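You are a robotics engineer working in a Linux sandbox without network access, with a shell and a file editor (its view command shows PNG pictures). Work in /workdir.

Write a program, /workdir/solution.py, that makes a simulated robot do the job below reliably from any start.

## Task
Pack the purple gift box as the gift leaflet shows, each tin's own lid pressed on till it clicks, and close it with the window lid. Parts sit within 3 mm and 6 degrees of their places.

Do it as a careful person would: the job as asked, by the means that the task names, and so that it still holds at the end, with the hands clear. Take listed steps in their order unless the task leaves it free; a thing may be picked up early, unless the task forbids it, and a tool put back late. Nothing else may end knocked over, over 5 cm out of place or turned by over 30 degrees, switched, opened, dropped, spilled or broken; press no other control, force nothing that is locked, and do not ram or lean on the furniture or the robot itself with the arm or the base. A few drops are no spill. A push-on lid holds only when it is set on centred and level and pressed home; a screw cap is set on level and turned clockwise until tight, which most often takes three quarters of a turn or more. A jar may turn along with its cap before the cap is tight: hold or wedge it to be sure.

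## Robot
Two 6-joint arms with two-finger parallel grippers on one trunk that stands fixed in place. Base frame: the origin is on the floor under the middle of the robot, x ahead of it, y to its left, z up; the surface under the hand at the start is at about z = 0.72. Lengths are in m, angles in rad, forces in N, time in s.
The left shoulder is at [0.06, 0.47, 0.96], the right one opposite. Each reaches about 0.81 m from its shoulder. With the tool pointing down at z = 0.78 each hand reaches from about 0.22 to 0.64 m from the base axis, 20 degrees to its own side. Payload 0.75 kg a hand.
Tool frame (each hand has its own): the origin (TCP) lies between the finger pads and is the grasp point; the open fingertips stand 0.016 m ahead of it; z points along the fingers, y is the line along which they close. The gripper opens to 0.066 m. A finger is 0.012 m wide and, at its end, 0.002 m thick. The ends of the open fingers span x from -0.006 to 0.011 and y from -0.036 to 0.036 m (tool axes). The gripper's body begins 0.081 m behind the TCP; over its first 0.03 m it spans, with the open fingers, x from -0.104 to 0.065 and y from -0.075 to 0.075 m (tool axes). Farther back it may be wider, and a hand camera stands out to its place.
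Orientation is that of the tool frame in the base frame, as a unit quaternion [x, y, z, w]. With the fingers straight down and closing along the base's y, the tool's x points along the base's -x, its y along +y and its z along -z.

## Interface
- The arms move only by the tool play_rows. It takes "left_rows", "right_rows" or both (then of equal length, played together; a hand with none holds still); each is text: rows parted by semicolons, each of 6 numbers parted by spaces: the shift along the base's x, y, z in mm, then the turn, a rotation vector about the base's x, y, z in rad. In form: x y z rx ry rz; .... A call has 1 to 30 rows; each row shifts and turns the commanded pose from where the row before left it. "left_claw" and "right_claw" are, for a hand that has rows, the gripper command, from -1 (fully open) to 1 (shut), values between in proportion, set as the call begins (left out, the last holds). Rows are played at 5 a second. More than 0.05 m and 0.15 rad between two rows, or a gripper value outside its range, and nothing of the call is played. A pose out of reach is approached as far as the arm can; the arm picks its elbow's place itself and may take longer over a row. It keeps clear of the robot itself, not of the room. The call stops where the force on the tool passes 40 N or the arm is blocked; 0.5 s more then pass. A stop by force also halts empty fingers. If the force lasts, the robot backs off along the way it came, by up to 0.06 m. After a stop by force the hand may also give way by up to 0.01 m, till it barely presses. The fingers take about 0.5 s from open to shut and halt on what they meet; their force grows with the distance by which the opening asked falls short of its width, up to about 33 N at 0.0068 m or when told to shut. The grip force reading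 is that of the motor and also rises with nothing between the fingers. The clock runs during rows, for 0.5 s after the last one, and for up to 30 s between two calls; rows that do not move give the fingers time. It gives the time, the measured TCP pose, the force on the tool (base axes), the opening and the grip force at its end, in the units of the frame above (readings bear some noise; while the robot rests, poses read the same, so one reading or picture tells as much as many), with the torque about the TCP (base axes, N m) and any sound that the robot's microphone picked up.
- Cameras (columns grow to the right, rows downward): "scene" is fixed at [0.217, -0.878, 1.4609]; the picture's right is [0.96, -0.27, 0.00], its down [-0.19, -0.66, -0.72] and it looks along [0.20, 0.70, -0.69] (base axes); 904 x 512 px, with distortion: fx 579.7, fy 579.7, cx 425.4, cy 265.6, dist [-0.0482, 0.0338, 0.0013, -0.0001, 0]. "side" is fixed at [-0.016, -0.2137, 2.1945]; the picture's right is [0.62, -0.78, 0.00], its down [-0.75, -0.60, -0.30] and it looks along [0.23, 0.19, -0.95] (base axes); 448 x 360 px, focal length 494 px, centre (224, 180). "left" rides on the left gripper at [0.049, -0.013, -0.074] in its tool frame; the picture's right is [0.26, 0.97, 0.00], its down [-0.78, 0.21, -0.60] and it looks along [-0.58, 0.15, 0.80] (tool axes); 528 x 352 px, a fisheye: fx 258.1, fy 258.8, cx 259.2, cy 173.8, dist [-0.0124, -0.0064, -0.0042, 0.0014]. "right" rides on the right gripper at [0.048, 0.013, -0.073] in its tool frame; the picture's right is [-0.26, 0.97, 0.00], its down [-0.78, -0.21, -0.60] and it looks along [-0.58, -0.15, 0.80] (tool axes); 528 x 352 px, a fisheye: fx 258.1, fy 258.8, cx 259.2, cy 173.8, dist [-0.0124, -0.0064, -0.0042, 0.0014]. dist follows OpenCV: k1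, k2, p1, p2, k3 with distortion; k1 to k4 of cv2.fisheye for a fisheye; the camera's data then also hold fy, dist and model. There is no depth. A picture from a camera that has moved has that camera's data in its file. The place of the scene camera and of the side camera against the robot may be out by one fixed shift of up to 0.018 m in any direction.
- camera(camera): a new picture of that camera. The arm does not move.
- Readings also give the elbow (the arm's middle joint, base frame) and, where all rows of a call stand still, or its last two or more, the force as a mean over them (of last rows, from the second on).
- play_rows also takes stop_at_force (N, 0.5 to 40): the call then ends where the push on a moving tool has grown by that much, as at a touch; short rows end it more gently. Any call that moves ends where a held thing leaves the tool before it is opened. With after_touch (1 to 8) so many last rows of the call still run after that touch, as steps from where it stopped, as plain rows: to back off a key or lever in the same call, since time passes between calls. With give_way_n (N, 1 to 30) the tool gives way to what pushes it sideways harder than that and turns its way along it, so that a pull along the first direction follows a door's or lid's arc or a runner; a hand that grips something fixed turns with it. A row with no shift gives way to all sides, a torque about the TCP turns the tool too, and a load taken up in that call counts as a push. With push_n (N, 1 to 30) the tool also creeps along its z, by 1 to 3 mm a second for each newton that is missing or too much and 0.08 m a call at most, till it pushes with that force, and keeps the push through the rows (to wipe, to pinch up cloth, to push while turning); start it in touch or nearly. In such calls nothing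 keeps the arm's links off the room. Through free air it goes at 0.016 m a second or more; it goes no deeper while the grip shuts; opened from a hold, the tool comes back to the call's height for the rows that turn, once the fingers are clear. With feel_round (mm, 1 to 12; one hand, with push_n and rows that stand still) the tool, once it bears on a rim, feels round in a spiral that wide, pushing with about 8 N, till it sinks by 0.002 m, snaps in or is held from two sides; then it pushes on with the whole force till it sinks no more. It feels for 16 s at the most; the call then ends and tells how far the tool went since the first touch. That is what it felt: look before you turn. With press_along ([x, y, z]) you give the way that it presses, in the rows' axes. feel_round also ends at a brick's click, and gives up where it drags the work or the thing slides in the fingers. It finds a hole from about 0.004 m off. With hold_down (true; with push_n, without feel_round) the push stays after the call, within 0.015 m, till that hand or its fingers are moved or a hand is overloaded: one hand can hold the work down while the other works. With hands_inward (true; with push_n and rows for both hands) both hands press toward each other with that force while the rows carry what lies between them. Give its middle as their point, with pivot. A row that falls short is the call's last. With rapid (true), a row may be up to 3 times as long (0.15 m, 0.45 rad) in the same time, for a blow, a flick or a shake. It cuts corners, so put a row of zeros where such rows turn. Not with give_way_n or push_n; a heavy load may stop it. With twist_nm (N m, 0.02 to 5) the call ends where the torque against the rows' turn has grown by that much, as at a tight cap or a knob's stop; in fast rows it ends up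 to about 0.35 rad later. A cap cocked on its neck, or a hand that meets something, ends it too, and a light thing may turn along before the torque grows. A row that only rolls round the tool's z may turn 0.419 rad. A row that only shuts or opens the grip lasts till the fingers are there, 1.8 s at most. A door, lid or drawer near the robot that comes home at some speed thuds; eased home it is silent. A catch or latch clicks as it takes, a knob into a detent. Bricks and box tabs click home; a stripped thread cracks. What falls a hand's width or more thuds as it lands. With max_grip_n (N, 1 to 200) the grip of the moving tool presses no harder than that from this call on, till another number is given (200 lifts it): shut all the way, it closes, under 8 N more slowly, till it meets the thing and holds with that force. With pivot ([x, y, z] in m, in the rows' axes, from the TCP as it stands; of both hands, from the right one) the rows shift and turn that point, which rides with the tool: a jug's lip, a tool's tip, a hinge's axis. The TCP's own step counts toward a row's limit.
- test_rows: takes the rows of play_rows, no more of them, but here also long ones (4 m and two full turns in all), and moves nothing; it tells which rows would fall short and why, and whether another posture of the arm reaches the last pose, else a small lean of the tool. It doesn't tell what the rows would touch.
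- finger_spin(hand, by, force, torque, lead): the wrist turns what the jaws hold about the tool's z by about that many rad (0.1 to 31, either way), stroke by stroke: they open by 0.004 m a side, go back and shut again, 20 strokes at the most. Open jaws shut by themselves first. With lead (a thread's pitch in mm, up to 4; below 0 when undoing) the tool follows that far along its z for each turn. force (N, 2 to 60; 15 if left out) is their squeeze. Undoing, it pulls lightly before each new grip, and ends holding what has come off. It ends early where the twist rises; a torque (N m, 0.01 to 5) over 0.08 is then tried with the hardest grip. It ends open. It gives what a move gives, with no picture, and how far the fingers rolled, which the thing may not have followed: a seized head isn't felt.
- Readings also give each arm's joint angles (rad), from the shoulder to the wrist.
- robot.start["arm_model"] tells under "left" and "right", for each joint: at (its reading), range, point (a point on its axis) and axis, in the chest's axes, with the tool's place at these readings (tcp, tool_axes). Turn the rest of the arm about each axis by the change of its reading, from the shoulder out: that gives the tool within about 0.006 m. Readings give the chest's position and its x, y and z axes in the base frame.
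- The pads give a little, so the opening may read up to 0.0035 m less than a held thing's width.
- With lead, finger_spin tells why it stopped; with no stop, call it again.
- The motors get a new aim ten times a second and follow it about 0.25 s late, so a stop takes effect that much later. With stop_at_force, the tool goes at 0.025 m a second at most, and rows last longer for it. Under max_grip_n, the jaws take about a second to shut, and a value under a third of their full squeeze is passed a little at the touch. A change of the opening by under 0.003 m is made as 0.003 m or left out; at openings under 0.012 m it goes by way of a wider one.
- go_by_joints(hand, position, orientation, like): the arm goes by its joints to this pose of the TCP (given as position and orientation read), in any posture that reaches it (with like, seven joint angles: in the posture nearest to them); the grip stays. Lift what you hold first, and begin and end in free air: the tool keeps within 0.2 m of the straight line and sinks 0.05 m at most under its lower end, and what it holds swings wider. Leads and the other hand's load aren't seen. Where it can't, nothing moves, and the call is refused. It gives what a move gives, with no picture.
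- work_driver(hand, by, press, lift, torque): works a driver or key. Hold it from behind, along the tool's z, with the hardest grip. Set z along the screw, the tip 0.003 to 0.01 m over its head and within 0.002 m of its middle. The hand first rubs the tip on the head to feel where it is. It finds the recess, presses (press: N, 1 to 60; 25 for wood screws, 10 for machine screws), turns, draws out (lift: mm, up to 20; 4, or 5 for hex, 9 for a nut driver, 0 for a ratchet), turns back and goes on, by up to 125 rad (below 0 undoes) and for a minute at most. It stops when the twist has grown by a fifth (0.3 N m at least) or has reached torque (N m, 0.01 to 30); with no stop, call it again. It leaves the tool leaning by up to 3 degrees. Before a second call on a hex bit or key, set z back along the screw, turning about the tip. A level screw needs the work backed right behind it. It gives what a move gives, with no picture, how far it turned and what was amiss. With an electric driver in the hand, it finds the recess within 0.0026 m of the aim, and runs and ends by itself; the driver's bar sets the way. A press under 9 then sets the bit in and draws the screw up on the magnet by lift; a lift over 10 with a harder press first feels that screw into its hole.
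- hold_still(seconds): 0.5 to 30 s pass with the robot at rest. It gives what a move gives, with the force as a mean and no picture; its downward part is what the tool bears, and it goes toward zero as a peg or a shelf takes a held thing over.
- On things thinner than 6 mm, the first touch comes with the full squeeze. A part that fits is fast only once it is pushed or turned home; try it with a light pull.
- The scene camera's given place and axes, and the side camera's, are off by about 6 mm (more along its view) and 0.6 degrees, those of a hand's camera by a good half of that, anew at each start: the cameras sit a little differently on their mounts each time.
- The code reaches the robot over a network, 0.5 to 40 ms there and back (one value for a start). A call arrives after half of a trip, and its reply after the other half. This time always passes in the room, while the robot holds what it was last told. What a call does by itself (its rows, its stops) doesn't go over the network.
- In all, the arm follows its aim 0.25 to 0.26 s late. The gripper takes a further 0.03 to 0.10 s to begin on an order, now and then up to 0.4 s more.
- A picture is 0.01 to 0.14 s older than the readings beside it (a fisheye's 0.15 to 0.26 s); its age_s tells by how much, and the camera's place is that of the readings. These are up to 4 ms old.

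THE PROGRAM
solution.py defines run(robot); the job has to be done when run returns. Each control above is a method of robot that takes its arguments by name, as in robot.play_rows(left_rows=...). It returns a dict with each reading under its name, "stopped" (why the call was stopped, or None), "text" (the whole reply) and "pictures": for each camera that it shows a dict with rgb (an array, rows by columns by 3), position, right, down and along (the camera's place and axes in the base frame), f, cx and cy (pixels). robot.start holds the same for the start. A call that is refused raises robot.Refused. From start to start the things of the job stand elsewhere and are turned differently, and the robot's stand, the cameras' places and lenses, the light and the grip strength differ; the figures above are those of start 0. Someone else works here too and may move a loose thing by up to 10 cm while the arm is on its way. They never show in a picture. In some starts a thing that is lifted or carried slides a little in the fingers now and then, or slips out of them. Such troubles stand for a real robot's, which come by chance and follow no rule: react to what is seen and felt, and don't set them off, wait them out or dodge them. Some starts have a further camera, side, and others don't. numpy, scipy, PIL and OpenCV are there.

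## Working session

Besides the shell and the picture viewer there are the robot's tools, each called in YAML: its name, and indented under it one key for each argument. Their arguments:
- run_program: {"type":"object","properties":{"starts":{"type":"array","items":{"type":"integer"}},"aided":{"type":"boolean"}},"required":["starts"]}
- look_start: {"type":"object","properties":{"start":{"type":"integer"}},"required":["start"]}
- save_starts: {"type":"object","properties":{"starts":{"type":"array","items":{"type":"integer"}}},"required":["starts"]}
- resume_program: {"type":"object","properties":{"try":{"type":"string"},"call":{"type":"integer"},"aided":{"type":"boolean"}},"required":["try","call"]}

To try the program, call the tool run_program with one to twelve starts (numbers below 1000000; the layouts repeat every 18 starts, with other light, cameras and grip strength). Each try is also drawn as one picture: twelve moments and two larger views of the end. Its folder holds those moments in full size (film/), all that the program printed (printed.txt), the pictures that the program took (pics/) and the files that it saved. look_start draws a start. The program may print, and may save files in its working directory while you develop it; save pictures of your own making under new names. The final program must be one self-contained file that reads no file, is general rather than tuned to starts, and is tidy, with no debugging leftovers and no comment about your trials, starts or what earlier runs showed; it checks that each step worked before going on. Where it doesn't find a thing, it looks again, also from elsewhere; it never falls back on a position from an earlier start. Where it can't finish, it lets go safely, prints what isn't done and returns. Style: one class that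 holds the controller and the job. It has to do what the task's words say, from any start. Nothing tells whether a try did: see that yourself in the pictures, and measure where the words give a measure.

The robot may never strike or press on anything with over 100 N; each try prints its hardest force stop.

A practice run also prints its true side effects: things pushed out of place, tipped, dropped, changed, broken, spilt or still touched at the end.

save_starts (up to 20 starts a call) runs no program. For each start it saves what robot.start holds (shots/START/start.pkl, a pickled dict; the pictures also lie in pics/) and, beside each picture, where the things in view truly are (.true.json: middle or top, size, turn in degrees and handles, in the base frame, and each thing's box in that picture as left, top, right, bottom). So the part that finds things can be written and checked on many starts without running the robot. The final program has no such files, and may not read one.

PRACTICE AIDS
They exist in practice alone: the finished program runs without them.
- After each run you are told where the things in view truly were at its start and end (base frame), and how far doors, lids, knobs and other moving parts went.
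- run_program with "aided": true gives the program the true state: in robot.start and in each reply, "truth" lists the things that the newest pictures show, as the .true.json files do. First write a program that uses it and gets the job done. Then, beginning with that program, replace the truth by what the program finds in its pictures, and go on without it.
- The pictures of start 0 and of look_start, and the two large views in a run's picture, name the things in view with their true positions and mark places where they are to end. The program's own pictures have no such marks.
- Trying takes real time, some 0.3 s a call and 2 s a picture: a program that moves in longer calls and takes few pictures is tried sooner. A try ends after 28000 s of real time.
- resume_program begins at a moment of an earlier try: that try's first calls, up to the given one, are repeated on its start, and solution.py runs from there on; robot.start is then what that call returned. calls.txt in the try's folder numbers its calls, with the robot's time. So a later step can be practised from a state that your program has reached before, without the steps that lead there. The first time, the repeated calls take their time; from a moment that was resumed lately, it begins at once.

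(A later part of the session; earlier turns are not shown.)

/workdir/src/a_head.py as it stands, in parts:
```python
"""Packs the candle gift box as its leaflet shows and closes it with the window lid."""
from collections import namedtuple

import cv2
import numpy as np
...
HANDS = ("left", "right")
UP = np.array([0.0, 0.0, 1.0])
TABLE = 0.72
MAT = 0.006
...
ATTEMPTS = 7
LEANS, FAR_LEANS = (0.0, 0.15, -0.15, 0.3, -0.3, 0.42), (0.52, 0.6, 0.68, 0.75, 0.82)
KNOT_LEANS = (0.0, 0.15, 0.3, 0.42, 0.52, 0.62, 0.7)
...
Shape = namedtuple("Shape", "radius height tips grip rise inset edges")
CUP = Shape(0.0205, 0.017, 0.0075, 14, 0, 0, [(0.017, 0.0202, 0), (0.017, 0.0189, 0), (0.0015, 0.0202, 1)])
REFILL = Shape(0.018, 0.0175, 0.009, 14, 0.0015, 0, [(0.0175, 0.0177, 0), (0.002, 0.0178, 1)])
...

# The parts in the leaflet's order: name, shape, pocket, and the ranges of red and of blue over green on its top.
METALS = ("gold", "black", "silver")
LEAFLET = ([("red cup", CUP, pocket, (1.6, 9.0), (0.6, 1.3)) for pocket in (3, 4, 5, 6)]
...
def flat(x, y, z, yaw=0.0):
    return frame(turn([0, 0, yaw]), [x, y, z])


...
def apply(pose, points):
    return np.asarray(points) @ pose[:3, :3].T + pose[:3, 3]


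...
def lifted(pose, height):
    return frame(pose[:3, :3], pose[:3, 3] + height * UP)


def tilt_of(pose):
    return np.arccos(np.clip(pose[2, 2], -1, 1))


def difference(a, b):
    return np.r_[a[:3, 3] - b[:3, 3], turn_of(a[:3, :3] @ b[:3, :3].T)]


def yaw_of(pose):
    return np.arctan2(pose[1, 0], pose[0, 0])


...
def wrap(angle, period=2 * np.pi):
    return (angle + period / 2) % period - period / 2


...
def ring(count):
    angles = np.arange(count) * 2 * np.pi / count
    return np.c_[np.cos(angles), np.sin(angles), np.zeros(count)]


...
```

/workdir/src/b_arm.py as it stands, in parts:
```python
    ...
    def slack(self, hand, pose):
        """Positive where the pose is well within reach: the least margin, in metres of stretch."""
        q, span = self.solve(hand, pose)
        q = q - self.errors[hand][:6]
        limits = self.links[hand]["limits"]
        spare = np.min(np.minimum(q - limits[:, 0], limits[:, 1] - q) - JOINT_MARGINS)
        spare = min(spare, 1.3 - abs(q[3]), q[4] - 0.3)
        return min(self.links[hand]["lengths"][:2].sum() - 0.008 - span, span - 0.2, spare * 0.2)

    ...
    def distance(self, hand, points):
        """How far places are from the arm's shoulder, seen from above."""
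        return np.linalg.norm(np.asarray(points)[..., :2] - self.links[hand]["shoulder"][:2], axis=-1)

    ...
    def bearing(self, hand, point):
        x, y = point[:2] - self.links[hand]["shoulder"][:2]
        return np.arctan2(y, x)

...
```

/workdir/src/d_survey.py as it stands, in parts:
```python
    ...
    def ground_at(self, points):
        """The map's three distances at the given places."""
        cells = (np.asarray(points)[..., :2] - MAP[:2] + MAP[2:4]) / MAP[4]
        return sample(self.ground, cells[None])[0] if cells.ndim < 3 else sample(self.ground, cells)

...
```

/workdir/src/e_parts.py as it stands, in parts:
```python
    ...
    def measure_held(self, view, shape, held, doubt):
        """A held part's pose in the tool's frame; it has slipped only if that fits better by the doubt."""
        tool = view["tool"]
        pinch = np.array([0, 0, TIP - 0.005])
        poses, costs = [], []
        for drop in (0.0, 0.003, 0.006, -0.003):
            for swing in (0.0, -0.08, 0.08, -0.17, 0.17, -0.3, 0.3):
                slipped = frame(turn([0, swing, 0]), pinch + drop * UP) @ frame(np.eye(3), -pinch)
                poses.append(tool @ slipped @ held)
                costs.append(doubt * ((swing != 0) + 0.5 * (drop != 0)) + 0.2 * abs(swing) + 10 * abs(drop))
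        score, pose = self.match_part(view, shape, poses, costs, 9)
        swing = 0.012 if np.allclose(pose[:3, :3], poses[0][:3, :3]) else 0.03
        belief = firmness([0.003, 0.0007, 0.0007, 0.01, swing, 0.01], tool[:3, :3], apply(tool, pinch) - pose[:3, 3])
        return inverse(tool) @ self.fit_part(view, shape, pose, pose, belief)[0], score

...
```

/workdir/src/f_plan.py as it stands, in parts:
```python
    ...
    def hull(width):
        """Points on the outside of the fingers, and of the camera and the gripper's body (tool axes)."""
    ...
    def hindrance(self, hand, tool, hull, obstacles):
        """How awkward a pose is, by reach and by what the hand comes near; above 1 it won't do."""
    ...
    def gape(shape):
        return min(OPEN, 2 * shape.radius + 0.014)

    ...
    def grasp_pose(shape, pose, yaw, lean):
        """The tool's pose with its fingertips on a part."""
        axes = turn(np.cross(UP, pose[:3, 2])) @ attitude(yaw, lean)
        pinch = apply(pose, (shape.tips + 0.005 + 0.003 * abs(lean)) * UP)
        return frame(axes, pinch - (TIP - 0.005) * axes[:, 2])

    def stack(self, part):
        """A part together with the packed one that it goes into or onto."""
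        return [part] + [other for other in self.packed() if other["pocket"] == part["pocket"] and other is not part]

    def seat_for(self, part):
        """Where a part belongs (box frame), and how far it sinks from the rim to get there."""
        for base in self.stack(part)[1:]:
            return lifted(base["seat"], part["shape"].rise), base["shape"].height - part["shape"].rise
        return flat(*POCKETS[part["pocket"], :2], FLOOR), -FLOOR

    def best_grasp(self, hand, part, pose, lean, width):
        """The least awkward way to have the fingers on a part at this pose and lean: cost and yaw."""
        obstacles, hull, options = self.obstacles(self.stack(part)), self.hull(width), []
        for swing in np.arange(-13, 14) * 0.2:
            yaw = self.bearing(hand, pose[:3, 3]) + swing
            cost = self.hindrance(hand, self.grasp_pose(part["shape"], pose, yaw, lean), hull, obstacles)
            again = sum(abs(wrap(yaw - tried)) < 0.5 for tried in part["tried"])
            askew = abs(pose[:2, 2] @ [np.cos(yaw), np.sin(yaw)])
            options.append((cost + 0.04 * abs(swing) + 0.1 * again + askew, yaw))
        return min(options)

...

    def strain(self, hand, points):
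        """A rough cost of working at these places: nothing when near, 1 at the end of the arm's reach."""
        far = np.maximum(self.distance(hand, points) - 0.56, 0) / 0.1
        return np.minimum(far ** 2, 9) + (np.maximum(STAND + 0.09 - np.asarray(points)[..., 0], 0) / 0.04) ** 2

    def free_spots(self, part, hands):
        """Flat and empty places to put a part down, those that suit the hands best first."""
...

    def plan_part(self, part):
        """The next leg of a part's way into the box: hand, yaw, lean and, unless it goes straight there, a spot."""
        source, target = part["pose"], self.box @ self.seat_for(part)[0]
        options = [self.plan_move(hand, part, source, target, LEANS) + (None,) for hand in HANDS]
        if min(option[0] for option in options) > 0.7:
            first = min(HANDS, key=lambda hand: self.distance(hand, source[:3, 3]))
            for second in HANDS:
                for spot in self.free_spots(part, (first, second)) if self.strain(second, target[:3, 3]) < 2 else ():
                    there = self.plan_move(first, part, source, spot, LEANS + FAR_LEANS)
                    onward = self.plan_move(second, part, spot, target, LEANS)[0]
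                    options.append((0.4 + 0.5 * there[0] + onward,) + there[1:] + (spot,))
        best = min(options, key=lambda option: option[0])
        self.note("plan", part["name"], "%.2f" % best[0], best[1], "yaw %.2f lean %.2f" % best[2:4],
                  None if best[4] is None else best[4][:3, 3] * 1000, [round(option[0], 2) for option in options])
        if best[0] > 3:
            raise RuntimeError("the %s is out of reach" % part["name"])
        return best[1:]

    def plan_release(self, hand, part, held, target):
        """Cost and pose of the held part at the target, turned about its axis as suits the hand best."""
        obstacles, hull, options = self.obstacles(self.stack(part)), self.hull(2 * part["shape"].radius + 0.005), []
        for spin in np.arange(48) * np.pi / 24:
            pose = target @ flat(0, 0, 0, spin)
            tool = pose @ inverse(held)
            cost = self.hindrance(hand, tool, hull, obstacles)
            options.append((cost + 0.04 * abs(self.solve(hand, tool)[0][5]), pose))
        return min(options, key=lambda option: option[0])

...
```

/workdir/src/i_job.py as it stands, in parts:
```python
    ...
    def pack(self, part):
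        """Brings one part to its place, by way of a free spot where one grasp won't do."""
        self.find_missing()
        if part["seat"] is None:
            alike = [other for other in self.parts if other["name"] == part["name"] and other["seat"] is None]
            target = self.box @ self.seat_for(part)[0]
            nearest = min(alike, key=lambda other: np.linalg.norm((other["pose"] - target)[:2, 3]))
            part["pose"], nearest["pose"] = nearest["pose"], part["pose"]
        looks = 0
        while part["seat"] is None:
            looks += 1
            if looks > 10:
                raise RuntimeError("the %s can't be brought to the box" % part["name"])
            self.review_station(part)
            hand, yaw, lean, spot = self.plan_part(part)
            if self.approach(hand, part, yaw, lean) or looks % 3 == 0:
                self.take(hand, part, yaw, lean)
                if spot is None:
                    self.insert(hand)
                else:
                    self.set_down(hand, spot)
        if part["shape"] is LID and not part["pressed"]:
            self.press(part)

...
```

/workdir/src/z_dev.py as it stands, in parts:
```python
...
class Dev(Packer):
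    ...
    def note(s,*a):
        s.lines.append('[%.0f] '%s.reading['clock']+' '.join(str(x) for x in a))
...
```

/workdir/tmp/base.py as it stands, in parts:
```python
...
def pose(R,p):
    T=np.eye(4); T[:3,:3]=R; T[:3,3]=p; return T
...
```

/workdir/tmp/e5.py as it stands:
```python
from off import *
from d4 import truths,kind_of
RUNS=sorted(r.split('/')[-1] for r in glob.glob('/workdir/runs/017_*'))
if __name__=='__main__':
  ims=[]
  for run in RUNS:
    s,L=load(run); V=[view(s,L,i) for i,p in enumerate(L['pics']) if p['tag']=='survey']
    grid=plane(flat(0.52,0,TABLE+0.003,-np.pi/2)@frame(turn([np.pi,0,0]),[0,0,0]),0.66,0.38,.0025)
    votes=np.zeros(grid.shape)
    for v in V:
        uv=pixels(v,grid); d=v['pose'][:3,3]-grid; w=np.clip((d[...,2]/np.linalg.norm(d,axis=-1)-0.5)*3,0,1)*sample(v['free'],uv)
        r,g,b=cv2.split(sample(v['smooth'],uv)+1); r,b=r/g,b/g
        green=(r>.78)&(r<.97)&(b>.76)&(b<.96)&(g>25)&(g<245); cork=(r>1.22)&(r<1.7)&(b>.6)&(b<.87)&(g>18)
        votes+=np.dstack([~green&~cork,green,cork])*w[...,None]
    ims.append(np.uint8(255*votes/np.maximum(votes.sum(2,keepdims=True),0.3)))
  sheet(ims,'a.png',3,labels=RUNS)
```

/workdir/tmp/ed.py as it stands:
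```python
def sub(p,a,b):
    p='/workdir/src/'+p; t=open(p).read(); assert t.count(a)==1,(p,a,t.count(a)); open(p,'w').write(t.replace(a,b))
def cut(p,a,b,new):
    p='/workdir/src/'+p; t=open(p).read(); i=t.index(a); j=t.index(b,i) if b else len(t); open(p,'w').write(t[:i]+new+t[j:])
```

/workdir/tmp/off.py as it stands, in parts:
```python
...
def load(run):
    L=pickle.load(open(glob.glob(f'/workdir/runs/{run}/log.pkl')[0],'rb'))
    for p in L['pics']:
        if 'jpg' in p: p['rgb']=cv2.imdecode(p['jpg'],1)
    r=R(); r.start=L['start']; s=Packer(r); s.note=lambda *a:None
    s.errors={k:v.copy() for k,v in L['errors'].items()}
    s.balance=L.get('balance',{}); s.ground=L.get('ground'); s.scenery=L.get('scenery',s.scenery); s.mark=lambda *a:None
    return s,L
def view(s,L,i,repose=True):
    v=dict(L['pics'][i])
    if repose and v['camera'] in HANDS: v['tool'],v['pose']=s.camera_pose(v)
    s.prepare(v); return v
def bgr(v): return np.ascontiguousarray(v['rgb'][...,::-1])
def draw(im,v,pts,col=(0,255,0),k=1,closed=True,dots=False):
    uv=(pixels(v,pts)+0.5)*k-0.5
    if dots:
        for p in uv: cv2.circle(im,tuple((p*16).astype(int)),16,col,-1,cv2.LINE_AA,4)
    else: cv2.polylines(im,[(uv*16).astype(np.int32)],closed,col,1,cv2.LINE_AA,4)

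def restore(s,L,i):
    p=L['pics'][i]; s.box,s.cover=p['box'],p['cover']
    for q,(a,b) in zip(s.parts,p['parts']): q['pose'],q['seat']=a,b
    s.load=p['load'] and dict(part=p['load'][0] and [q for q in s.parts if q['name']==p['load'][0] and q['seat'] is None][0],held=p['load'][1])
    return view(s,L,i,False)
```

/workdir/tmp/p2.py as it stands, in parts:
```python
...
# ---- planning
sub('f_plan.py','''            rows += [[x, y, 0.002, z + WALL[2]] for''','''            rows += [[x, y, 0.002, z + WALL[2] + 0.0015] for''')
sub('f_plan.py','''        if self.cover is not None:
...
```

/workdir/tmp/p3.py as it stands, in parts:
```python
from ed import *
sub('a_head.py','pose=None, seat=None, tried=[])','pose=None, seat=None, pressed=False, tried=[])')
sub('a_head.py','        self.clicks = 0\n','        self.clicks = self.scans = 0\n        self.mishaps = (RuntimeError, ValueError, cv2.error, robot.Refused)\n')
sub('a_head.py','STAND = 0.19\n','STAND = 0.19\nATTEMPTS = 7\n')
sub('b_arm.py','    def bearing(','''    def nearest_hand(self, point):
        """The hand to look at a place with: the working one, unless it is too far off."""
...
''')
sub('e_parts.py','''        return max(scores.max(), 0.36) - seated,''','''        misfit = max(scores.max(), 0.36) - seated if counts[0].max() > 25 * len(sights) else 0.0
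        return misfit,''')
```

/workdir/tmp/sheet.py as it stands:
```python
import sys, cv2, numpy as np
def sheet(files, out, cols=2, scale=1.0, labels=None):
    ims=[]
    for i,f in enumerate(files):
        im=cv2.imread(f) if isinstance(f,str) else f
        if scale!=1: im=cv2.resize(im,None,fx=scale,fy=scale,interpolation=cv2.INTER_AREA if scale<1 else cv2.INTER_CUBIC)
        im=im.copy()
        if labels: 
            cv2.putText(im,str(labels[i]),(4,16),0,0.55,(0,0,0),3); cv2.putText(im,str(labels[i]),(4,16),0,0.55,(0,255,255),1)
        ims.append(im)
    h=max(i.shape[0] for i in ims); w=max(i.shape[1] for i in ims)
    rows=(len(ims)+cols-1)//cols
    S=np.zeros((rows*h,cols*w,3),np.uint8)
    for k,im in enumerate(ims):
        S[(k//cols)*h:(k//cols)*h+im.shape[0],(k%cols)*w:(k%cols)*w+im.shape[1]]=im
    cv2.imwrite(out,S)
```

```bash
cd /workdir && cat tmp/off.py tmp/ed.py tmp/show.py; cat tmp/k1.py; cat tmp/sumry.py
```

```text
"""offline helper: load a run's log into a Packer"""
import pickle, glob, sys, numpy as np, cv2
sys.path.insert(0,'/workdir/tmp')
from sheet import sheet
src=''.join(open(f).read() for f in sorted(glob.glob('/workdir/src/[a-m]_*.py')))
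exec(compile(src,'packer','exec'),globals())
np.set_printoptions(precision=2,suppress=True,linewidth=200)
class R: Refused=RuntimeError
def load(run):
    L=pickle.load(open(glob.glob(f'/workdir/runs/{run}/log.pkl')[0],'rb'))
    for p in L['pics']:
        if 'jpg' in p: p['rgb']=cv2.imdecode(p['jpg'],1)
    r=R(); r.start=L['start']; s=Packer(r); s.note=lambda *a:None
    s.errors={k:v.copy() for k,v in L['errors'].items()}
    s.balance=L.get('balance',{}); s.ground=L.get('ground'); s.scenery=L.get('scenery',s.scenery); s.mark=lambda *a:None
    return s,L
def view(s,L,i,repose=True):
    v=dict(L['pics'][i])
    if repose and v['camera'] in HANDS: v['tool'],v['pose']=s.camera_pose(v)
    s.prepare(v); return v
def bgr(v): return np.ascontiguousarray(v['rgb'][...,::-1])
def draw(im,v,pts,col=(0,255,0),k=1,closed=True,dots=False):
    uv=(pixels(v,pts)+0.5)*k-0.5
    if dots:
        for p in uv: cv2.circle(im,tuple((p*16).astype(int)),16,col,-1,cv2.LINE_AA,4)
    else: cv2.polylines(im,[(uv*16).astype(np.int32)],closed,col,1,cv2.LINE_AA,4)

def restore(s,L,i):
    p=L['pics'][i]; s.box,s.cover=p['box'],p['cover']
    for q,(a,b) in zip(s.parts,p['parts']): q['pose'],q['seat']=a,b
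    s.load=p['load'] and dict(part=p['load'][0] and [q for q in s.parts if q['name']==p['load'][0] and q['seat'] is None][0],held=p['load'][1])
    return view(s,L,i,False)
def sub(p,a,b):
    p='/workdir/src/'+p; t=open(p).read(); assert t.count(a)==1,(p,a,t.count(a)); open(p,'w').write(t.replace(a,b))
def cut(p,a,b,new):
    p='/workdir/src/'+p; t=open(p).read(); i=t.index(a); j=t.index(b,i) if b else len(t); open(p,'w').write(t[:i]+new+t[j:])
from off import *
ims=[]; labels=[]
for a in sys.argv[1:]:
    if '_' in a: L=pickle.load(open(glob.glob(f'/workdir/runs/{a.replace("_","_start")}/log.pkl')[0],'rb')); run=a; continue
    p=L['pics'][int(a)]; p['rgb']=cv2.imdecode(p['jpg'],1); im=bgr(p)
    if p['rgb'].mean()<70: im=np.clip(im*(80/p['rgb'].mean()),0,255).astype(np.uint8)
    for sh,P in p.get('marks',[]):
        if sh is None: draw(im,p,apply(P,np.r_[rectangle(*COVER[:2])[0],rectangle(*COVER[:2],-COVER[2])[0]]),dots=True)
        else:
            for h,r,_ in sh: draw(im,p,apply(P,ring(24)*r+h*UP),dots=True)
    if im.shape[1]>528: im=cv2.resize(im,(528,299),interpolation=cv2.INTER_AREA)
    ims.append(im); labels.append('%s %s %s'%(run,a,p['tag']))
sheet(ims,'/workdir/tmp/a.png',min(3,len(ims)),labels=labels)
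"""bench: approach -> take -> hover chain, error against truth relative to the box"""
from off import *
import os
np.set_printoptions(precision=1)
KEY={'red':'cup','refill':'refill','blue':'match'}
RUNS=['019_start19','019_start22','020_start34','020_start40','020_start43','020_start29','018_start18','018_start25']
def build():
    C=[]
    for run in RUNS:
        s,L=load(run); P=L['pics']; ch=None
        for i,p in enumerate(P):
            if p['tag'] in('approach<pack','take<pack'): ch=[i]
            elif p['tag']=='check_load<take' and ch: ch.append(i)
            elif p['tag']=='check_load<hover' and ch and len(ch)>=2:
                ch.append(i)
                if i+1<len(P) and P[i+1]['tag']=='check_load<insert':
                    name=p['load'][0]; key=KEY.get(name.split()[0],name.split()[0])
                    v=restore(s,L,i); s.load['held']=inverse(p['tool'])@p['marks'][-1][1]; box=s.refit_box(v)
                    mid=p['marks'][-1][1][:3,3]
                    T=[t for t in p['truth'] if key in t['name']]; B=[t for t in p['truth'] if 'purple' in t['name']]
                    true=None
                    if T and B and box is not None and 'lid' not in name:
                        t=min(T,key=lambda t:np.linalg.norm(np.array(t['centre'][:2])-mid[:2]))
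                        true=np.r_[t['centre'][:2],t['foot_top_z'][0]]-np.r_[B[0]['centre'][:2],.731]+box[:3,3]
                    views=[{k:x for k,x in view(s,L,j,False).items() if k in('f','fy','cx','cy','dist','model','pose','tool','smooth','edges','free','marks','opening','box')} for j in ch]
                    for w in views:
                        w['smooth']=w['smooth'].astype(np.float16); w['edges']=w['edges'].astype(np.float16)
                    C.append(dict(run=run,ids=ch,name=name,views=views,true=true,ground=s.ground.astype(np.float16) if 0 else None)); ch=None
            elif p['tag'].startswith('check_load'): ch=None
    pickle.dump(C,open('/tmp/k1.pkl','wb'))
if not os.path.exists('/tmp/k1.pkl'): build()
C=pickle.load(open('/tmp/k1.pkl','rb'))
S={run:load(run)[0] for run in RUNS}
def chain(c,shape):
    s=S[c['run']]; V=[dict(w,smooth=w['smooth'].astype(np.float32),edges=w['edges'].astype(np.float32)) for w in c['views']]
    s.box=V[0]['box']; pose,sc=s.measure_part(V[0],shape,V[0]['marks'][0][1][:3,3],0.008); scs=[sc]
    held=inverse(V[1]['tool'])@pose
    held=frame(turn(np.cross(held[:3,2],held[:3,2]*[1,0,1]))@held[:3,:3],held[:3,3]*[1,0,1])
    for k,w in enumerate(V[1:]):
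        held,sc=s.measure_held(w,shape,held,.12 if k==0 else .08); scs.append(sc)
    return V,held,scs
def bench(word,shape):
    R=[]
    for c in C:
        if not c['name'].endswith(word): continue
        V,held,scs=chain(c,shape); tool=V[-1]['tool']; est=tool@held
        e=np.zeros(3) if c['true'] is None else turn([0,0,-jaw_yaw(tool)])@(c['true']-np.r_[apply(est,shape.height/2*UP)[:2],est[2,3]])*1000
        if c['true'] is not None or word=='lid': R.append([np.arcsin(-tool[2,0]),*e,1000*tilt_of(est),100*scs[0],100*scs[-1]])
    R=np.array(R); hi=R[:,0]>.22
    print(word,len(R),'mean',R[:,1:].mean(0),'sd',R[:,1:4].std(0),'lean hi',R[hi,1:4].mean(0),R[hi,1].std().round(1),'lo',R[~hi,1:4].mean(0),shape.inset,shape.edges)
if __name__=='__main__':
    for w,sh in (('cup',CUP),('refill',REFILL),('melt',MELT),('tube',TUBE),('tin',TIN),('lid',LID)): bench(w,sh)
import sys,glob,re
for a in sys.argv[1:]:
  for f in sorted(glob.glob('/workdir/runs/%s/log.txt'%(a.replace('_','_start') if '_' in a else a+'_*'))):
    print('==',f.split('/')[-2]); row=''; insp=''
    for l in open(f):
        t=l.split('] ',1)[-1].strip(); n=lambda s:[float(x) for x in re.findall(r'-?\d+\.?\d*(?:e-?\d+)?',s)]
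        if t.startswith('plan'): row+=('L' if 'left' in t else 'R')+t.split('lean ')[1].split()[0]+' '
        elif t.startswith('seen'): v=n(t); row+='s%.2f%s '%(v[-1],' t%.2f'%v[-2] if v[-2] else '')
        elif t.startswith('pic'): pic=t.split()[1]
        elif t.startswith('held'):
            v=n(t)
            if abs(v[4])>45 or abs(v[2])>2 or abs(v[0])>2.5 or v[6]<.33: row+='h(%.1f,%.1f,%.0f,%.2f) '%(v[0],v[2],v[4],v[6])
        elif t.startswith('-1 '): v=n(t); row+='|%.1f '%(v[1]**2+v[2]**2)**.5
        elif t.startswith('wriggled'): row+='w '
        elif t.startswith('depth'): row+='d'+t.split()[1]+' '
        elif t.startswith('SEAT'): print(pic,re.sub(r'\(np.*?\)\) ','',re.sub(r'\s+',' ',t[5:])).replace('[(','').replace(')]',''),'::',row); row=''
        elif t.startswith('INSPECT'): insp+=' '+'/'.join(re.findall(r'\d\.\d\d',t)[:2])
        elif t.startswith(('MISHAP','real','Trace','closed?','down','cover plan','dragged','pull')) or (t.startswith('!!') and 'snap' not in t):
            if insp: print('inspect',insp); insp=''
            print(pic,row,t[:150]); row=''
```

```bash
cd /workdir && python3 tmp/sumry.py 020_34 020_29 2>&1 | cut -c1-170 | head -70; grep -h width runs/020_start34/log.txt | awk '{printf "%s ", $3}'
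```

```text
== 020_start34
34  dragged [ 0.4 -3.   0.   0.   0.  -8.1]
44 red cup 0.00 0.76 0.725, 0 :: R0.42 s0.73 |0.6 w w d0.7 |1.1 w w d0.7 h(0.3,0.3,-90,0.57) |1.5 w w d1.9 
54 red cup 0.00 0.75 0.725, 0 :: L0.15 s0.63 L0.15 s0.70 R0.42 s0.74 |1.0 w w d2.6 
67 red cup 0.00 0.76 0.725, 0 :: L0.15 s0.73 t0.25 R0.42 s0.74 |1.6 w w h(-1.1,-0.0,-90,0.63) d0.9 |1.2 w w h(1.2,-1.1,67,0.70) d1.4 |0.7 w w h(-1.1,0.4,-82,0.66) d1.1 
75 L0.42 s0.42 L0.42 s0.47 L0.42 s0.57 |0.4 d1.5 |1.9 w h(-2.4,1.1,-179,0.58) d-1.0  MISHAP the red cup can't be brought to its place in this grasp
87 red cup 0.00 0.76 0.725, 0 :: L0.42 s0.68 |1.8 w w w d0.4 |1.0 w d0.2 |3.2 w w h(-1.8,0.5,-152,0.62) d-2.3 
92 L0.15 s0.66 L0.15 s0.79 R0.42 s0.25  MISHAP the refill isn't where it was
107 refill 0.00 0.85 0.728, 0 :: L0.68 s0.61 t0.01 L0.68 s0.64 t0.01 R0.42 s0.49 |2.7 d7.7 
117 refill 0.00 0.77 0.728, 0 :: L0.15 s0.65 L0.15 s0.68 R0.42 s0.57 |1.1 d7.3 
127 refill 0.00 0.81 0.728, 0 :: L0.00 s0.64 L0.00 s0.65 R0.15 s0.69 |0.3 d6.1 
135 refill 0.00 0.82 0.728, 0 :: L0.30 s0.59 L0.30 s0.56 L0.30 s0.67 h(-3.8,7.2,5,0.60) h(1.3,-3.4,-18,0.60) |3.9 w d3.2 
147 pink melt 0.00 0.59 0.725, 0 :: R0.30 s0.56 |2.2 w d1.2 |1.5 w d0.9 |1.9 w d0.6 
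153 green melt 0.00 0.60 0.725, 0 :: R0.30 s0.60 |0.6 w w d4.3 
159 orange melt 0.00 0.59 0.725, 0 :: R0.42 s0.58 |2.8 w d3.0 
165 blue tube 0.00 0.57 0.725, 0 :: R0.00 s0.54 |1.8 d5.6 
172 gold tin 0.00 0.66 0.725, 0 :: R0.00 s0.71 |0.5 d6.0 
179 black tin 0.00 0.69 0.725, 0 :: R0.00 s0.69 |1.2 w d6.1 
186 silver tin 0.00 0.54 0.725, 0 :: R0.30 s0.62 |1.8 d5.6 
192 gold lid 0.00 0.66 (np.int64(0), array([ 0., -1.]), np.float64(145.0)) :: R0.00 s0.77 |2.5 w d10.6 
199 black lid 0.00 0.60 (np.int64(0), array([ 0., -1.]), np.float64(161.0)) :: R0.30 s0.59 |0.6 h(0.8,-0.7,93,0.53) d5.3 
206 silver lid 0.00 0.72 (np.int64(0), array([-1., 0.]), np.float64(146.0)) :: R0.00 s0.77 |2.0 w d9.6 
inspect  0.00/0.82 0.04/0.67 0.00/0.87 0.01/0.76 0.04/0.64 0.02/0.68 0.01/0.67 0.00/0.49 0.01/0.57 0.03/0.63 0.00/0.62
210  closed? [198.9 393.4  -6.1] 0.037200173013628435 0.17847849063311916
212  dragged [  3.3  -4.5   0.    0.    0.  -43.5]
212  cover plan 0.52 0.52 3.141592653589793 3.141592653589793 left
218 w  down [ 0.6  1.3  0.1 -5.   0.7 13.9]
219  closed? [-2.1 -0.8 -0.8] 0.012973939841989053 0.025990181937389778
219  real 1446
== 020_start29
35  dragged [-2.6  1.4  0.   0.   0.  -2.2]
41 red cup 0.00 0.76 0.725, 0 :: L0.15 s0.71 |1.7 w d5.6 
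45 L0.42 s0.64 t0.22 |1.0 w w h(-1.6,0.6,-176,0.59) d0.8  MISHAP the red cup can't be brought to its place in this grasp
53 red cup 0.00 0.75 0.725, 0 :: L0.42 s0.71 |2.2 h(-1.4,0.5,-68,0.57) d4.2 
53 L0.00  MISHAP the red cup is out of reach
54 L0.00  MISHAP the red cup is out of reach
55 L0.00  MISHAP the red cup is out of reach
56 L0.00  MISHAP the red cup is out of reach
57 L0.00  MISHAP the red cup is out of reach
58 L0.00  MISHAP the red cup is out of reach
59 L0.00  MISHAP the red cup is out of reach
59  real 289
39.6 40.0 39.6 39.3 40.0 39.6 39.9 34.5 34.5 34.5 34.5 34.1 34.5 34.5 34.5 28.7 28.9 28.9 28.3 54.5 54.6 54.9 56.8 57.1 56.2 
```

```bash
cd /workdir && cat tmp/e7.py; for r in runs/018_* runs/019_* runs/020_*; do echo $r $(grep -c "isn't where\|slipped" $r/log.txt) $(grep -o "MISHAP.*" $r/log.txt | sort | uniq -c | tr -s ' ' | tr '\n' ';' | cut -c1-260); done
```

```text
from off import *
from e5 import RUNS
RUNS=RUNS+['019_start19','019_start22']
import time
np.set_printoptions(precision=0)
def state(run):
    s,L=load(run); S=pickle.load(open('surv_%s.pkl'%run,'rb')); s.ground,s.scenery,s.cover,s.box=S['ground'],S['scenery'],S['cover'],S['box']
    for p,P in zip(s.parts,S['poses']): p['pose']=P
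    return s
if __name__=='__main__':
 for run in [r for r in RUNS[int(sys.argv[1])::2] if len(sys.argv)<3 or r[-2:] in sys.argv[2]]:
    s=state(run); out=[]; t0=time.time(); s.lines=[]; s.note=lambda *a:s.lines.append(a)
    def station():
        g=s.plan_station()
        if g is not None:
            h,_=s.plan_pinch(g); out.append('[%s %s %s]'%(s.lines[-2][0][8:],s.lines[-1][0],(difference(g,s.box)*1000)[[0,1,5]])); s.move_box(g)
    for i,p in enumerate(s.parts):
        if i in(0,8): station()
        for leg in range(4):
            h,yaw,lean,spot=s.plan_part(p); out.append('%s%s:%s/%.0f%s'%(p['name'].split()[-1][:2],h[0].upper(),s.lines[-1][2][:-1],lean*10,'' if spot is None else '>'))
            if spot is None: p['seat']=s.seat_for(p)[0]; s.move_box(s.box); break
            p['pose']=spot
    station(); closed=s.box@flat(0,0,FLANGE[2]+COVER[2])
    out.append('cover '+str(min((round(max(s.knot_cost('left',s.cover,l)[0],s.knot_cost('left',closed,l)[0])+l,2),l) for l in KNOT_LEANS)))
    print(run,'%.0fs'%(time.time()-t0),' '.join(out))
runs/018_start18 0 7 MISHAP the gift box is not to be seen;
runs/018_start25 0 1 MISHAP the black lid didn't click; 7 MISHAP the gift box is not to be seen; 1 MISHAP the red cup doesn't sit in its place; 2 MISHAP the silver lid didn't click;
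runs/019_start19 0 1 MISHAP the gold lid can't be brought to its place in this grasp; 1 MISHAP the right arm stopped: out of reach;
runs/019_start22 0 7 MISHAP the right arm stopped: out of reach;
runs/020_start29 0 1 MISHAP the red cup can't be brought to its place in this grasp; 7 MISHAP the red cup is out of reach;
runs/020_start34 1 1 MISHAP the red cup can't be brought to its place in this grasp; 1 MISHAP the refill isn't where it was;
runs/020_start40 1 6 MISHAP the black lid is out of reach; 1 MISHAP the black lid isn't where it was;
runs/020_start43 0 1 MISHAP the black lid didn't click; 5 MISHAP the black lid is not to be seen; 1 MISHAP the fingers missed the black lid; 1 MISHAP the red cup can't be brought to its place in this grasp; 1 MISHAP the refill doesn't sit in its place;
```

```bash
cd /workdir && cp -r src bak/src_ctx7 && cat > tmp/f1.py <<'EOF'
from ed import *
cut('a_head.py','CUP = Shape','\n# The parts in the leaflet','''CUP = Shape(0.0205, 0.017, 0.0095, 16, 0, 0, [(0.017, 0.0205, 0), (0.017, 0.019, 0), (0.0005, 0.0203, 1)])
REFILL = Shape(0.018, 0.0175, 0.01, 14, 0.0015, 0, [(0.0175, 0.0177, 0), (0.0015, 0.0177, 1)])
MELT = Shape(0.015, 0.019, 0.009, 14, 0, 0, [(0.019, 0.0119, 0), (0.0, 0.0135, 1)])
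TUBE = Shape(0.015, 0.042, 0.017, 16, 0, 0, [(0.042, 0.0145, 0), (0.03, 0.015, 1), (0.012, 0.015, 1), (0.001, 0.0149, 1)])
TIN = Shape(0.028, 0.039, 0.019, 25, 0, 0.0005, [(0.039, 0.026, 0), (0.032, 0.0253, -1), (0.028, 0.028, 1)])
LID = Shape(0.0285, 0.012, 0.0025, 28, 0.028, 0.0006, [(0.012, 0.0273, 0), (0.001, 0.0283, 1)])
''')
sub('f_plan.py','(shape.tips + 0.005 + 0.003 * abs(lean)) * UP','(shape.tips + 0.005 * np.cos(lean) + 0.0075 * np.sin(abs(lean))) * UP')
EOF
cd tmp && python3 f1.py && python3 k1.py | cut -c1-150; grep -n "pic 18[6-9]\|pic 19[0-9]" ../runs/020_start43/log.txt | cut -d' ' -f2- | tr '\n' ';'
```

```text
cup 34 mean [-0.1  0.1 -0.6 14.9 71.  66.2] sd [0.7 1.  0.7] lean hi [-0.3  0.1 -0.3] 0.8 lo [-0.   0.1 -0.8] 0 [(0.017, 0.0205, 0), (0.017, 0.019, 0)
refill 29 mean [-0.6  0.2  0.2 13.  71.5 62.3] sd [1.  1.  0.9] lean hi [-0.4  0.6  0.7] 1.1 lo [-0.7 -0.  -0.1] 0 [(0.0175, 0.0177, 0), (0.0015, 0.01
melt 20 mean [-0.4  0.4 -1.2 13.2 58.2 56. ] sd [1.  0.9 1.1] lean hi [-0.1  0.6 -0.9] 0.9 lo [-0.5  0.2 -1.4] 0 [(0.019, 0.0119, 0), (0.0, 0.0135, 1)
tube 6 mean [-0.2  0.1 -0.2 12.1 63.1 54.7] sd [0.8 0.8 0.9] lean hi [nan nan nan] nan lo [-0.2  0.1 -0.2] 0 [(0.042, 0.0145, 0), (0.03, 0.015, 1), (0
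tin 18 mean [ 0.2 -0.1  0.  14.4 69.5 71.3] sd [0.9 0.6 1. ] lean hi [-1.  -0.2  0.1] 0.8 lo [ 0.5 -0.  -0. ] 0.0005 [(0.039, 0.026, 0), (0.032, 0.025
lid 19 mean [ 0.   0.   0.  15.8 71.7 66.7] sd [0. 0. 0.] lean hi [0. 0. 0.] 0.0 lo [0. 0. 0.] 0.0006 [(0.012, 0.0273, 0), (0.001, 0.0283, 1)]
pic 186 right press<pack;pic 187 right approach<pack;pic 188 right check_load<take;pic 189 right check_load<hover;pic 190 right check_load<insert;pic 191 right check_load<hover;pic 192 right check_load<insert;pic 193 right check_load<hover;pic 194 right check_load<hover;pic 195 right check_load<insert;pic 196 right check_seat<insert;pic 197 right check_seat<insert;pic 198 right press<pack;pic 199 right sight_box<revisit_box;/workdir/tmp/k1.py:50: RuntimeWarning: Mean of empty slice.
  print(word,len(R),'mean',R[:,1:].mean(0),'sd',R[:,1:4].std(0),'lean hi',R[hi,1:4].mean(0),R[hi,1].std().round(1),'lo',R[~hi,1:4].mean(0),shape.inset,shape.edges)
numpy/_core/_methods.py:136: RuntimeWarning: invalid value encountered in divide
  ret = um.true_divide(
numpy/_core/_methods.py:222: RuntimeWarning: Degrees of freedom <= 0 for slice
  ret = _var(a, axis=axis, dtype=dtype, out=out, ddof=ddof,
numpy/_core/_methods.py:180: RuntimeWarning: invalid value encountered in divide
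  arrmean = um.true_divide(arrmean, div, out=arrmean,
numpy/_core/_methods.py:214: RuntimeWarning: invalid value encountered in scalar divide
  ret = ret.dtype.type(ret / rcount)
```

```bash
cd /workdir/tmp && cat > f2.py <<'EOF'
from ed import *
sub('e_parts.py','for swing in (0.0, -0.08, 0.08, -0.17, 0.17, -0.3, 0.3):','for swing in np.r_[0, np.outer([0.08, 0.16, 0.25, 0.35, 0.46, 0.58], [-1, 1]).ravel()]:')
EOF
python3 f2.py; cat > m1.py <<'EOF'
from off import *
np.set_printoptions(precision=1)
s,L=load('020_start43'); ims=[]
v=restore(s,L,189); held=s.load['held']
for i in range(189,196):
    v=view(s,L,i,False); h,sc=s.measure_held(v,LID,held,.02 if 'insert' in v['tag'] else .08)
    print(i,v['tag'],difference(h,held)*1000,'%.2f'%sc,'tilt %.2f'%tilt_of(v['tool']@h)); held=h
    im=cv2.resize(bgr(v),None,fx=2,fy=2,interpolation=cv2.INTER_CUBIC)
    for z,r,_ in LID.edges: draw(im,v,apply(v['tool']@h,ring(40)*r+z*UP),k=2,dots=True)
    if i in(189,190,192,193,194,195): ims.append(np.clip(im[100:600,200:860]*1.5,0,255).astype(np.uint8))
sheet(ims,'a.png',3)
EOF
python3 m1.py
```

```text
189 check_load<hover [-0.6  0.  -0.  -1.1  5.9  0.5] 0.65 tilt 0.02
190 check_load<insert [  1.1  -0.4  -1.   -0.6 163.3   0.3] 0.62 tilt 0.18
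191 check_load<hover [ -0.    0.4   0.5   0.5 -80.5  -0.3] 0.61 tilt 0.17
192 check_load<insert [ -1.   -0.5  -0.4  -5.7 167.2   4.2] 0.50 tilt 0.33
193 check_load<hover [-1.4  0.8  0.4 -7.7 -9.9  6.2] 0.62 tilt 0.33
194 check_load<hover [ 0.2 -0.2 -0.2 -6.8 -9.9  5.1] 0.67 tilt 0.17
195 check_load<insert [  1.2  -0.8  -0.5   0.6 247.6   0. ] 0.54 tilt 0.41
```

View /workdir/tmp/a.png

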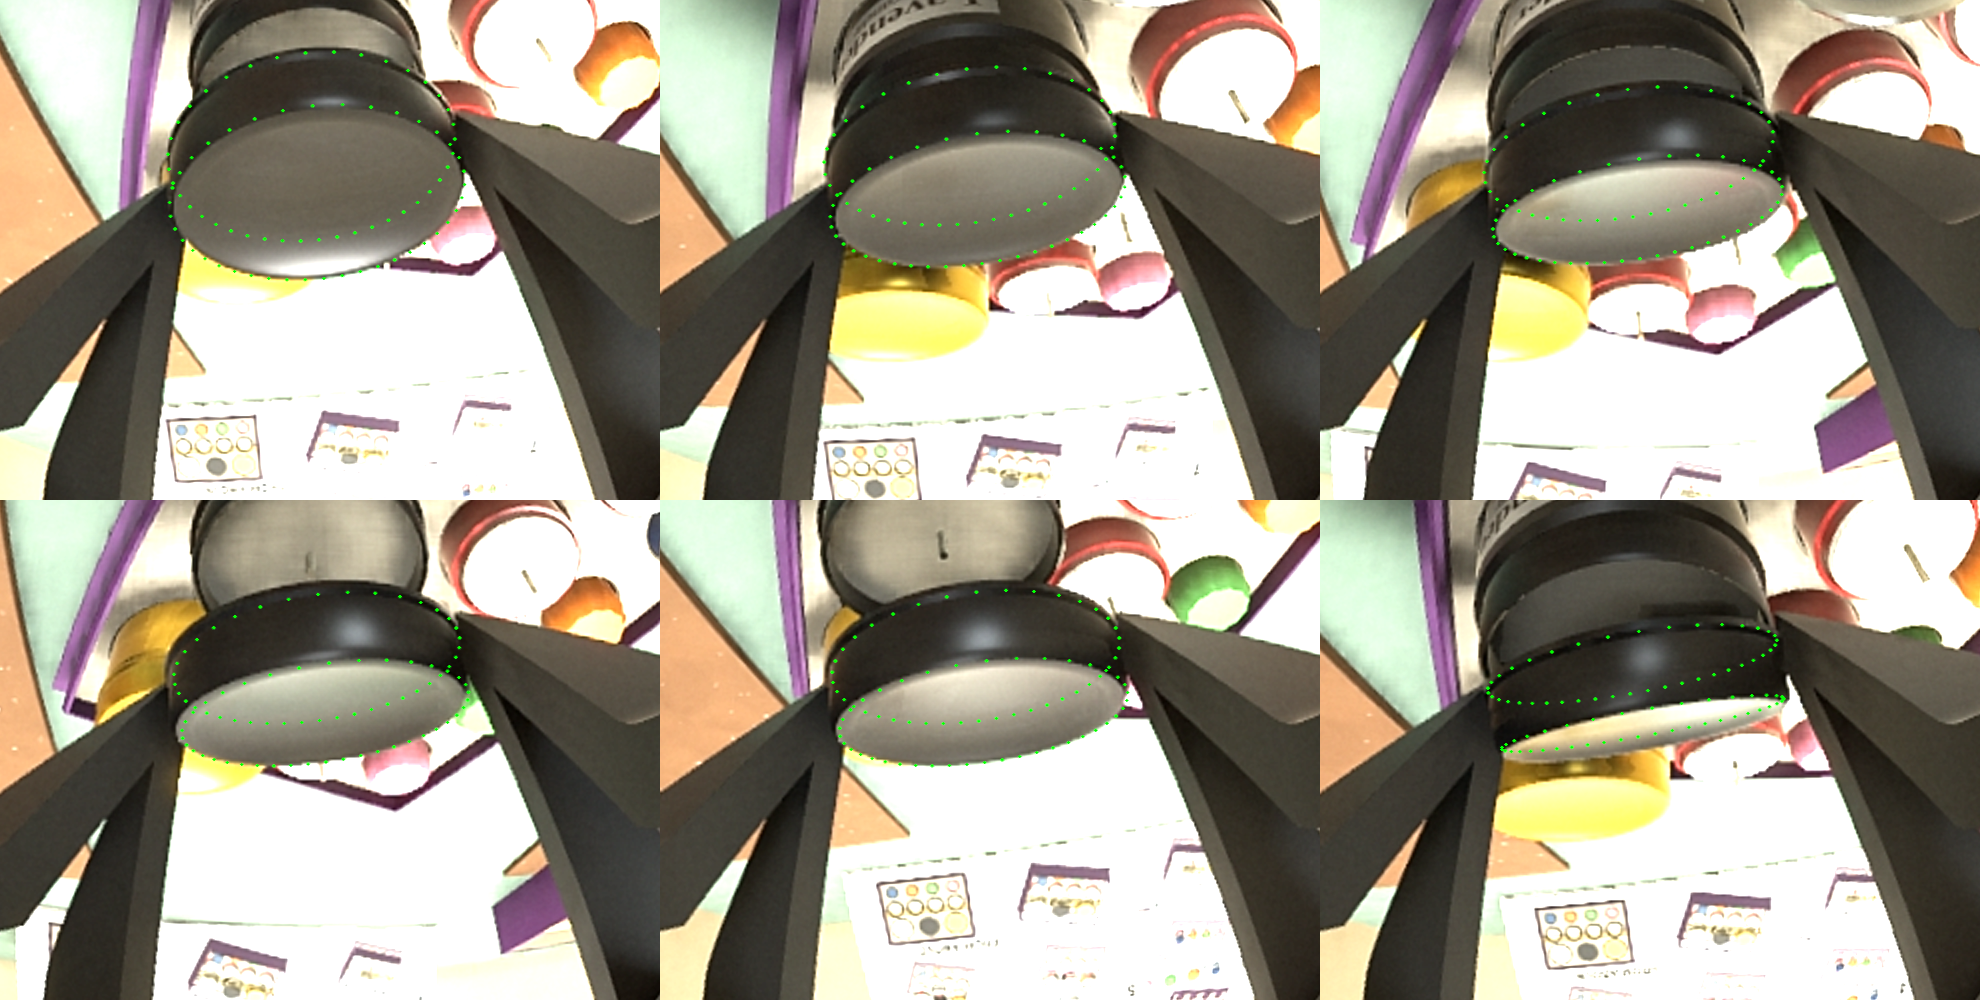

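```bash
cd /workdir/tmp && cat > m2.py <<'EOF'
from off import *
s,L=load('020_start40'); print(s.links['right']['lengths'],s.links['right']['crook'],s.links['right']['limits'][1])
sh=s.links['right']['shoulder']
for lean in (0,.15,.3,.42,.52,.6,.68,.75,.82,.88,.95,1.02):
    row=[]
    for z in (TABLE,TABLE+MAT):
      best=0
      for d in np.arange(.5,.8,.001):
        t=s.grasp_pose(LID,flat(sh[0]+d,sh[1],z),0,lean)
        if min(s.slack('right',t),s.slack('right',lifted(t,.03)))>=0: best=d; T=t
      row+=[best,apply(T,s.hull(.066)[1])[:,2].min()-z]
    print(lean,np.round(row,3))
P=L['pics']; i=[k for k,p in enumerate(P) if p['tag'].startswith('sight_box')][-1]; restore(s,L,i); p=s.parts[16]; print(p['pose'][:3,3],s.distance('right',p['pose'][:3,3]),s.ground_at(p['pose'][None,:3,3]))
EOF
python3 m2.py
```

```text
[0.31 0.3  0.2 ] 0.19596724656681996 [-1.82  1.22]
0 [0.59 0.09 0.59 0.09]
0.15 [0.62 0.07 0.62 0.07]
0.3 [0.65 0.06 0.65 0.06]
0.42 [0.67 0.05 0.68 0.05]
0.52 [0.69 0.04 0.69 0.04]
0.6 [0.7  0.04 0.7  0.04]
0.68 [0.71 0.03 0.71 0.03]
0.75 [0.72 0.02 0.72 0.02]
0.82 [0.   0.03 0.   0.02]
0.88 [0.   0.03 0.   0.02]
0.95 [0.   0.03 0.   0.02]
1.02 [0.   0.03 0.   0.02]
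[ 0.78 -0.36  0.72] 0.7244004417447576 [[-0.11  0.21 -0.18]]
```

```bash
cd /workdir/tmp && cat > f3.py <<'EOF'
from ed import *
sub('a_head.py','(0.52, 0.6, 0.68, 0.75, 0.82)','(0.52, 0.6, 0.68, 0.75, 0.82, 0.88)')
sub('a_head.py','LID = Shape(0.0285, 0.012, 0.0025,','LID = Shape(0.0285, 0.012, 0.003,')
sub('b_arm.py','spare = min(spare, 1.3 - abs(q[3]), q[4] - 0.3)','spare = min(spare, 1.3 - abs(q[3]), q[4] - np.interp(q[1], (1.0, 1.15), (0.3, 0.14)))')
cut('f_plan.py','    def best_grasp','    def strain','''    def grasps(self, part, pose, leans, width):
        """For each hand and lean, the least awkward way to have the fingers on a part at this pose: cost and yaw."""
        obstacles, hull, found = self.obstacles(self.stack(part)), self.hull(width), {}
        for hand, lean in product(HANDS, leans):
            if self.distance(hand, pose[:3, 3]) > 0.605 + 0.2 * abs(lean):
                continue
            options = []
            for swing in np.arange(-13, 14) * (0.2 if lean in LEANS else 0.1):
                yaw = self.bearing(hand, pose[:3, 3]) + swing
                cost = self.hindrance(hand, self.grasp_pose(part["shape"], pose, yaw, lean), hull, obstacles)
                again = sum(abs(wrap(yaw - tried)) < 0.5 for tried in part["tried"])
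                askew = abs(pose[:2, 2] @ [np.cos(yaw), np.sin(yaw)])
                options.append((cost + 0.04 * abs(swing) + 0.1 * again + askew, yaw))
            found[hand, lean] = min(options)
        return found

    @staticmethod
    def plan_leg(taking, leaving, dislike=0.6):
        """Cost, hand, yaw and lean of the best grasp that suits both ends of a way."""
        options = [(9.0, "", 0.0, 0.0)]
        for hand, lean in taking.keys() & leaving.keys():
            (first, yaw), (second, _) = taking[hand, lean], leaving[hand, lean]
            options.append((max(first, second) + 0.3 * min(first, second) + dislike * abs(lean), hand, yaw, lean))
        return min(options)

''')
cut('f_plan.py','    def plan_part','    def plan_release','''    def plan_part(self, part):
        """The next leg of a part's way into the box: hand, yaw, lean and, unless it goes straight there, a spot."""
        shape = part["shape"]
        dislike = 2.2 if shape is LID else 0.9
        source = self.grasps(part, part["pose"], LEANS + FAR_LEANS, self.gape(shape))
        target = self.grasps(part, self.box @ self.seat_for(part)[0], LEANS + FAR_LEANS[:2], 2 * shape.radius + 0.005)
        options = [self.plan_leg(source, target, dislike) + (None,)]
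        if options[0][0] > 0.6:
            spots = [spot for hands in (HANDS, HANDS[:1], HANDS[1:]) for spot in self.free_spots(part, hands)]
            stops = [self.grasps(part, spot, LEANS + FAR_LEANS[:3], self.gape(shape)) for spot in spots]
            rests = [self.plan_leg(stop, target, dislike)[0] for stop in stops]
            for spot, stop, rest in zip(spots, stops, rests):
                detour = min(0.4 + 0.5 * self.plan_leg(stop, other)[0] + more for other, more in zip(stops, rests))
                cost, *grasp = self.plan_leg(source, stop)
                options.append((0.4 + 0.5 * cost + min(rest, detour), *grasp, spot))
        best = min(options, key=lambda option: option[0])
        self.note("plan", part["name"], "%.2f" % best[0], best[1], "yaw %.2f lean %.2f" % best[2:4],
                  None if best[4] is None else best[4][:3, 3] * 1000, np.round([option[0] for option in options], 2).tolist())
        if best[0] > 4:
            raise RuntimeError("the %s is out of reach" % part["name"])
        return best[1:]

''')
sub('a_head.py','from collections import namedtuple\n','from collections import namedtuple\nfrom itertools import product\n')
sub('i_job.py','looks > 10','looks > 14')
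EOF
python3 f3.py; python3 m2.py | tail -7; cat > m3.py <<'EOF'
from off import *
import time
np.set_printoptions(precision=0)
for run,k in (('020_start40',16),('020_start29',2)):
    s,L=load(run); P=L['pics']; i=[k for k,p in enumerate(P) if p['tag'].startswith('sight_box')][-1]; restore(s,L,i); s.note=print
    p=s.parts[k]; print(s.box[:3,3]*1000,yaw_of(s.box),p['pose'][:3,3]*1000,(s.box@s.seat_for(p)[0])[:3,3]*1000)
    for leg in range(4):
        t=time.time(); h,yaw,lean,spot=s.plan_part(p); print('%.1fs'%(time.time()-t))
        if spot is None: break
        p['pose']=spot
EOF
python3 m3.py; nproc
```

```text
0.68 [0.71 0.03 0.71 0.03]
0.75 [0.72 0.02 0.72 0.02]
0.82 [0.72 0.02 0.72 0.02]
0.88 [0.73 0.01 0.73 0.01]
0.95 [0.   0.02 0.   0.01]
1.02 [0.   0.02 0.   0.01]
[ 0.78 -0.36  0.72] 0.7244004417447576 [[-0.11  0.21 -0.18]]
[404.  -1. 731.] -3.0457946552237503 [ 776. -360.  720.] [409. -45. 753.]
plan black lid 4.90  yaw 0.00 lean 0.00 [ 355. -135.  720.] [9.0, 4.9, 5.58, 4.9, 5.58, 5.58, 5.59, 4.9, 4.9, 4.9]
2Traceback (most recent call last):
  File "/workdir/tmp/m3.py", line 8, in <module>
    t=time.time(); h,yaw,lean,spot=s.plan_part(p); print('%.1fs'%(time.time()-t))
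                                   ~~~~~~~~~~~^^^
  File "packer", line 1226, in plan_part
RuntimeError: the black lid is out of reach
```

```bash
cd /workdir/tmp && cat > m2.py <<'EOF'
from off import *
s,L=load('020_start40'); sh=s.links['right']['shoulder']
for lean in LEANS+FAR_LEANS:
    ds=[d for d in np.arange(.2,.8,.004) if max(min(s.slack('right',t),s.slack('right',lifted(t,.03))) for sw in np.arange(0,1.4,.1) for t in [s.grasp_pose(LID,flat(sh[0]+d,sh[1],TABLE),sw,lean)])>=0]
    print(lean,'%.3f %.3f'%(ds[0],ds[-1]),end=' | ')
EOF
python3 m2.py
```

```text
0.0 0.244 0.592 | 0.15 0.248 0.620 | -0.15 0.200 0.580 | 0.3 0.208 0.652 | -0.3 0.200 0.568 | 0.42 0.208 0.672 | 0.52 0.212 0.688 | 0.6 0.228 0.700 | 0.68 0.244 0.708 | 0.75 0.256 0.716 | 0.82 0.272 0.720 | 0.88 0.280 0.724 | 
```

```bash
cd /workdir/tmp && cat > m2.py <<'EOF'
from off import *
s,L=load('020_start40'); sh=s.links['right']['shoulder']
for lean in (.3,.42)+FAR_LEANS:
    print('%.2f'%lean,' '.join('%3.0f'%(1000*max(min(s.slack('right',t),s.slack('right',lifted(t,.03))) for sw in np.arange(0,1.4,.1) for t in [s.grasp_pose(LID,flat(sh[0]+d,sh[1],TABLE),sw,lean)])) for d in np.arange(.3,.73,.03)))
EOF
python3 m2.py
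```

```text
0.30  32  42  52  63  75  88  92  84  76  68  50  26 -13 -43 -61
0.42  49  56  64  73  83  94  91  82  74  65  56  42  16 -37 -46
0.52  62  71  78  85  94  96  88  82  74  64  55  44  29  -0 -48
0.60  51  60  68  77  86  92  85  78  74  64  53  44  34  12 -35
0.68  40  50  57  64  71  78  75  68  66  57  53  42  32  19 -12
0.75  29  44  49  54  60  67  70  63  56  48  46  42  29  20  -3
0.82  19  37  42  46  51  56  62  53  45  41  37  28  30  20   3
0.88  12  30  37  40  44  48  53  46  40  33  25  22  15  16   4
```

```bash
cd /workdir/tmp && python3 - <<'EOF'
from ed import *
sub('f_plan.py','self.grasps(part, spot, LEANS + FAR_LEANS[:3], self.gape(shape))','self.grasps(part, spot, LEANS + FAR_LEANS, self.gape(shape))')
EOF
python3 m3.py
```

```text
[404.  -1. 731.] -3.0457946552237503 [ 776. -360.  720.] [409. -45. 753.]
plan black lid 0.94 right yaw 0.15 lean 0.88 [ 490. -150.  720.] [9.0, 0.94, 1.89, 0.94, 1.89, 5.58, 5.59, 0.94, 0.94, 0.94]
0.9s
plan black lid 0.00 right yaw 0.64 lean 0.00 None [0.0]
0.1s
[432. -89. 731.] -1.4911592936880165 [416. 254. 726.] [ 422. -116.  725.]
plan red cup 0.64 left yaw -1.55 lean 0.60 None [0.64, 1.03, 1.17, 1.17, 1.03, 1.04, 1.04, 4.9, 4.9, 4.9]
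0.7s
```

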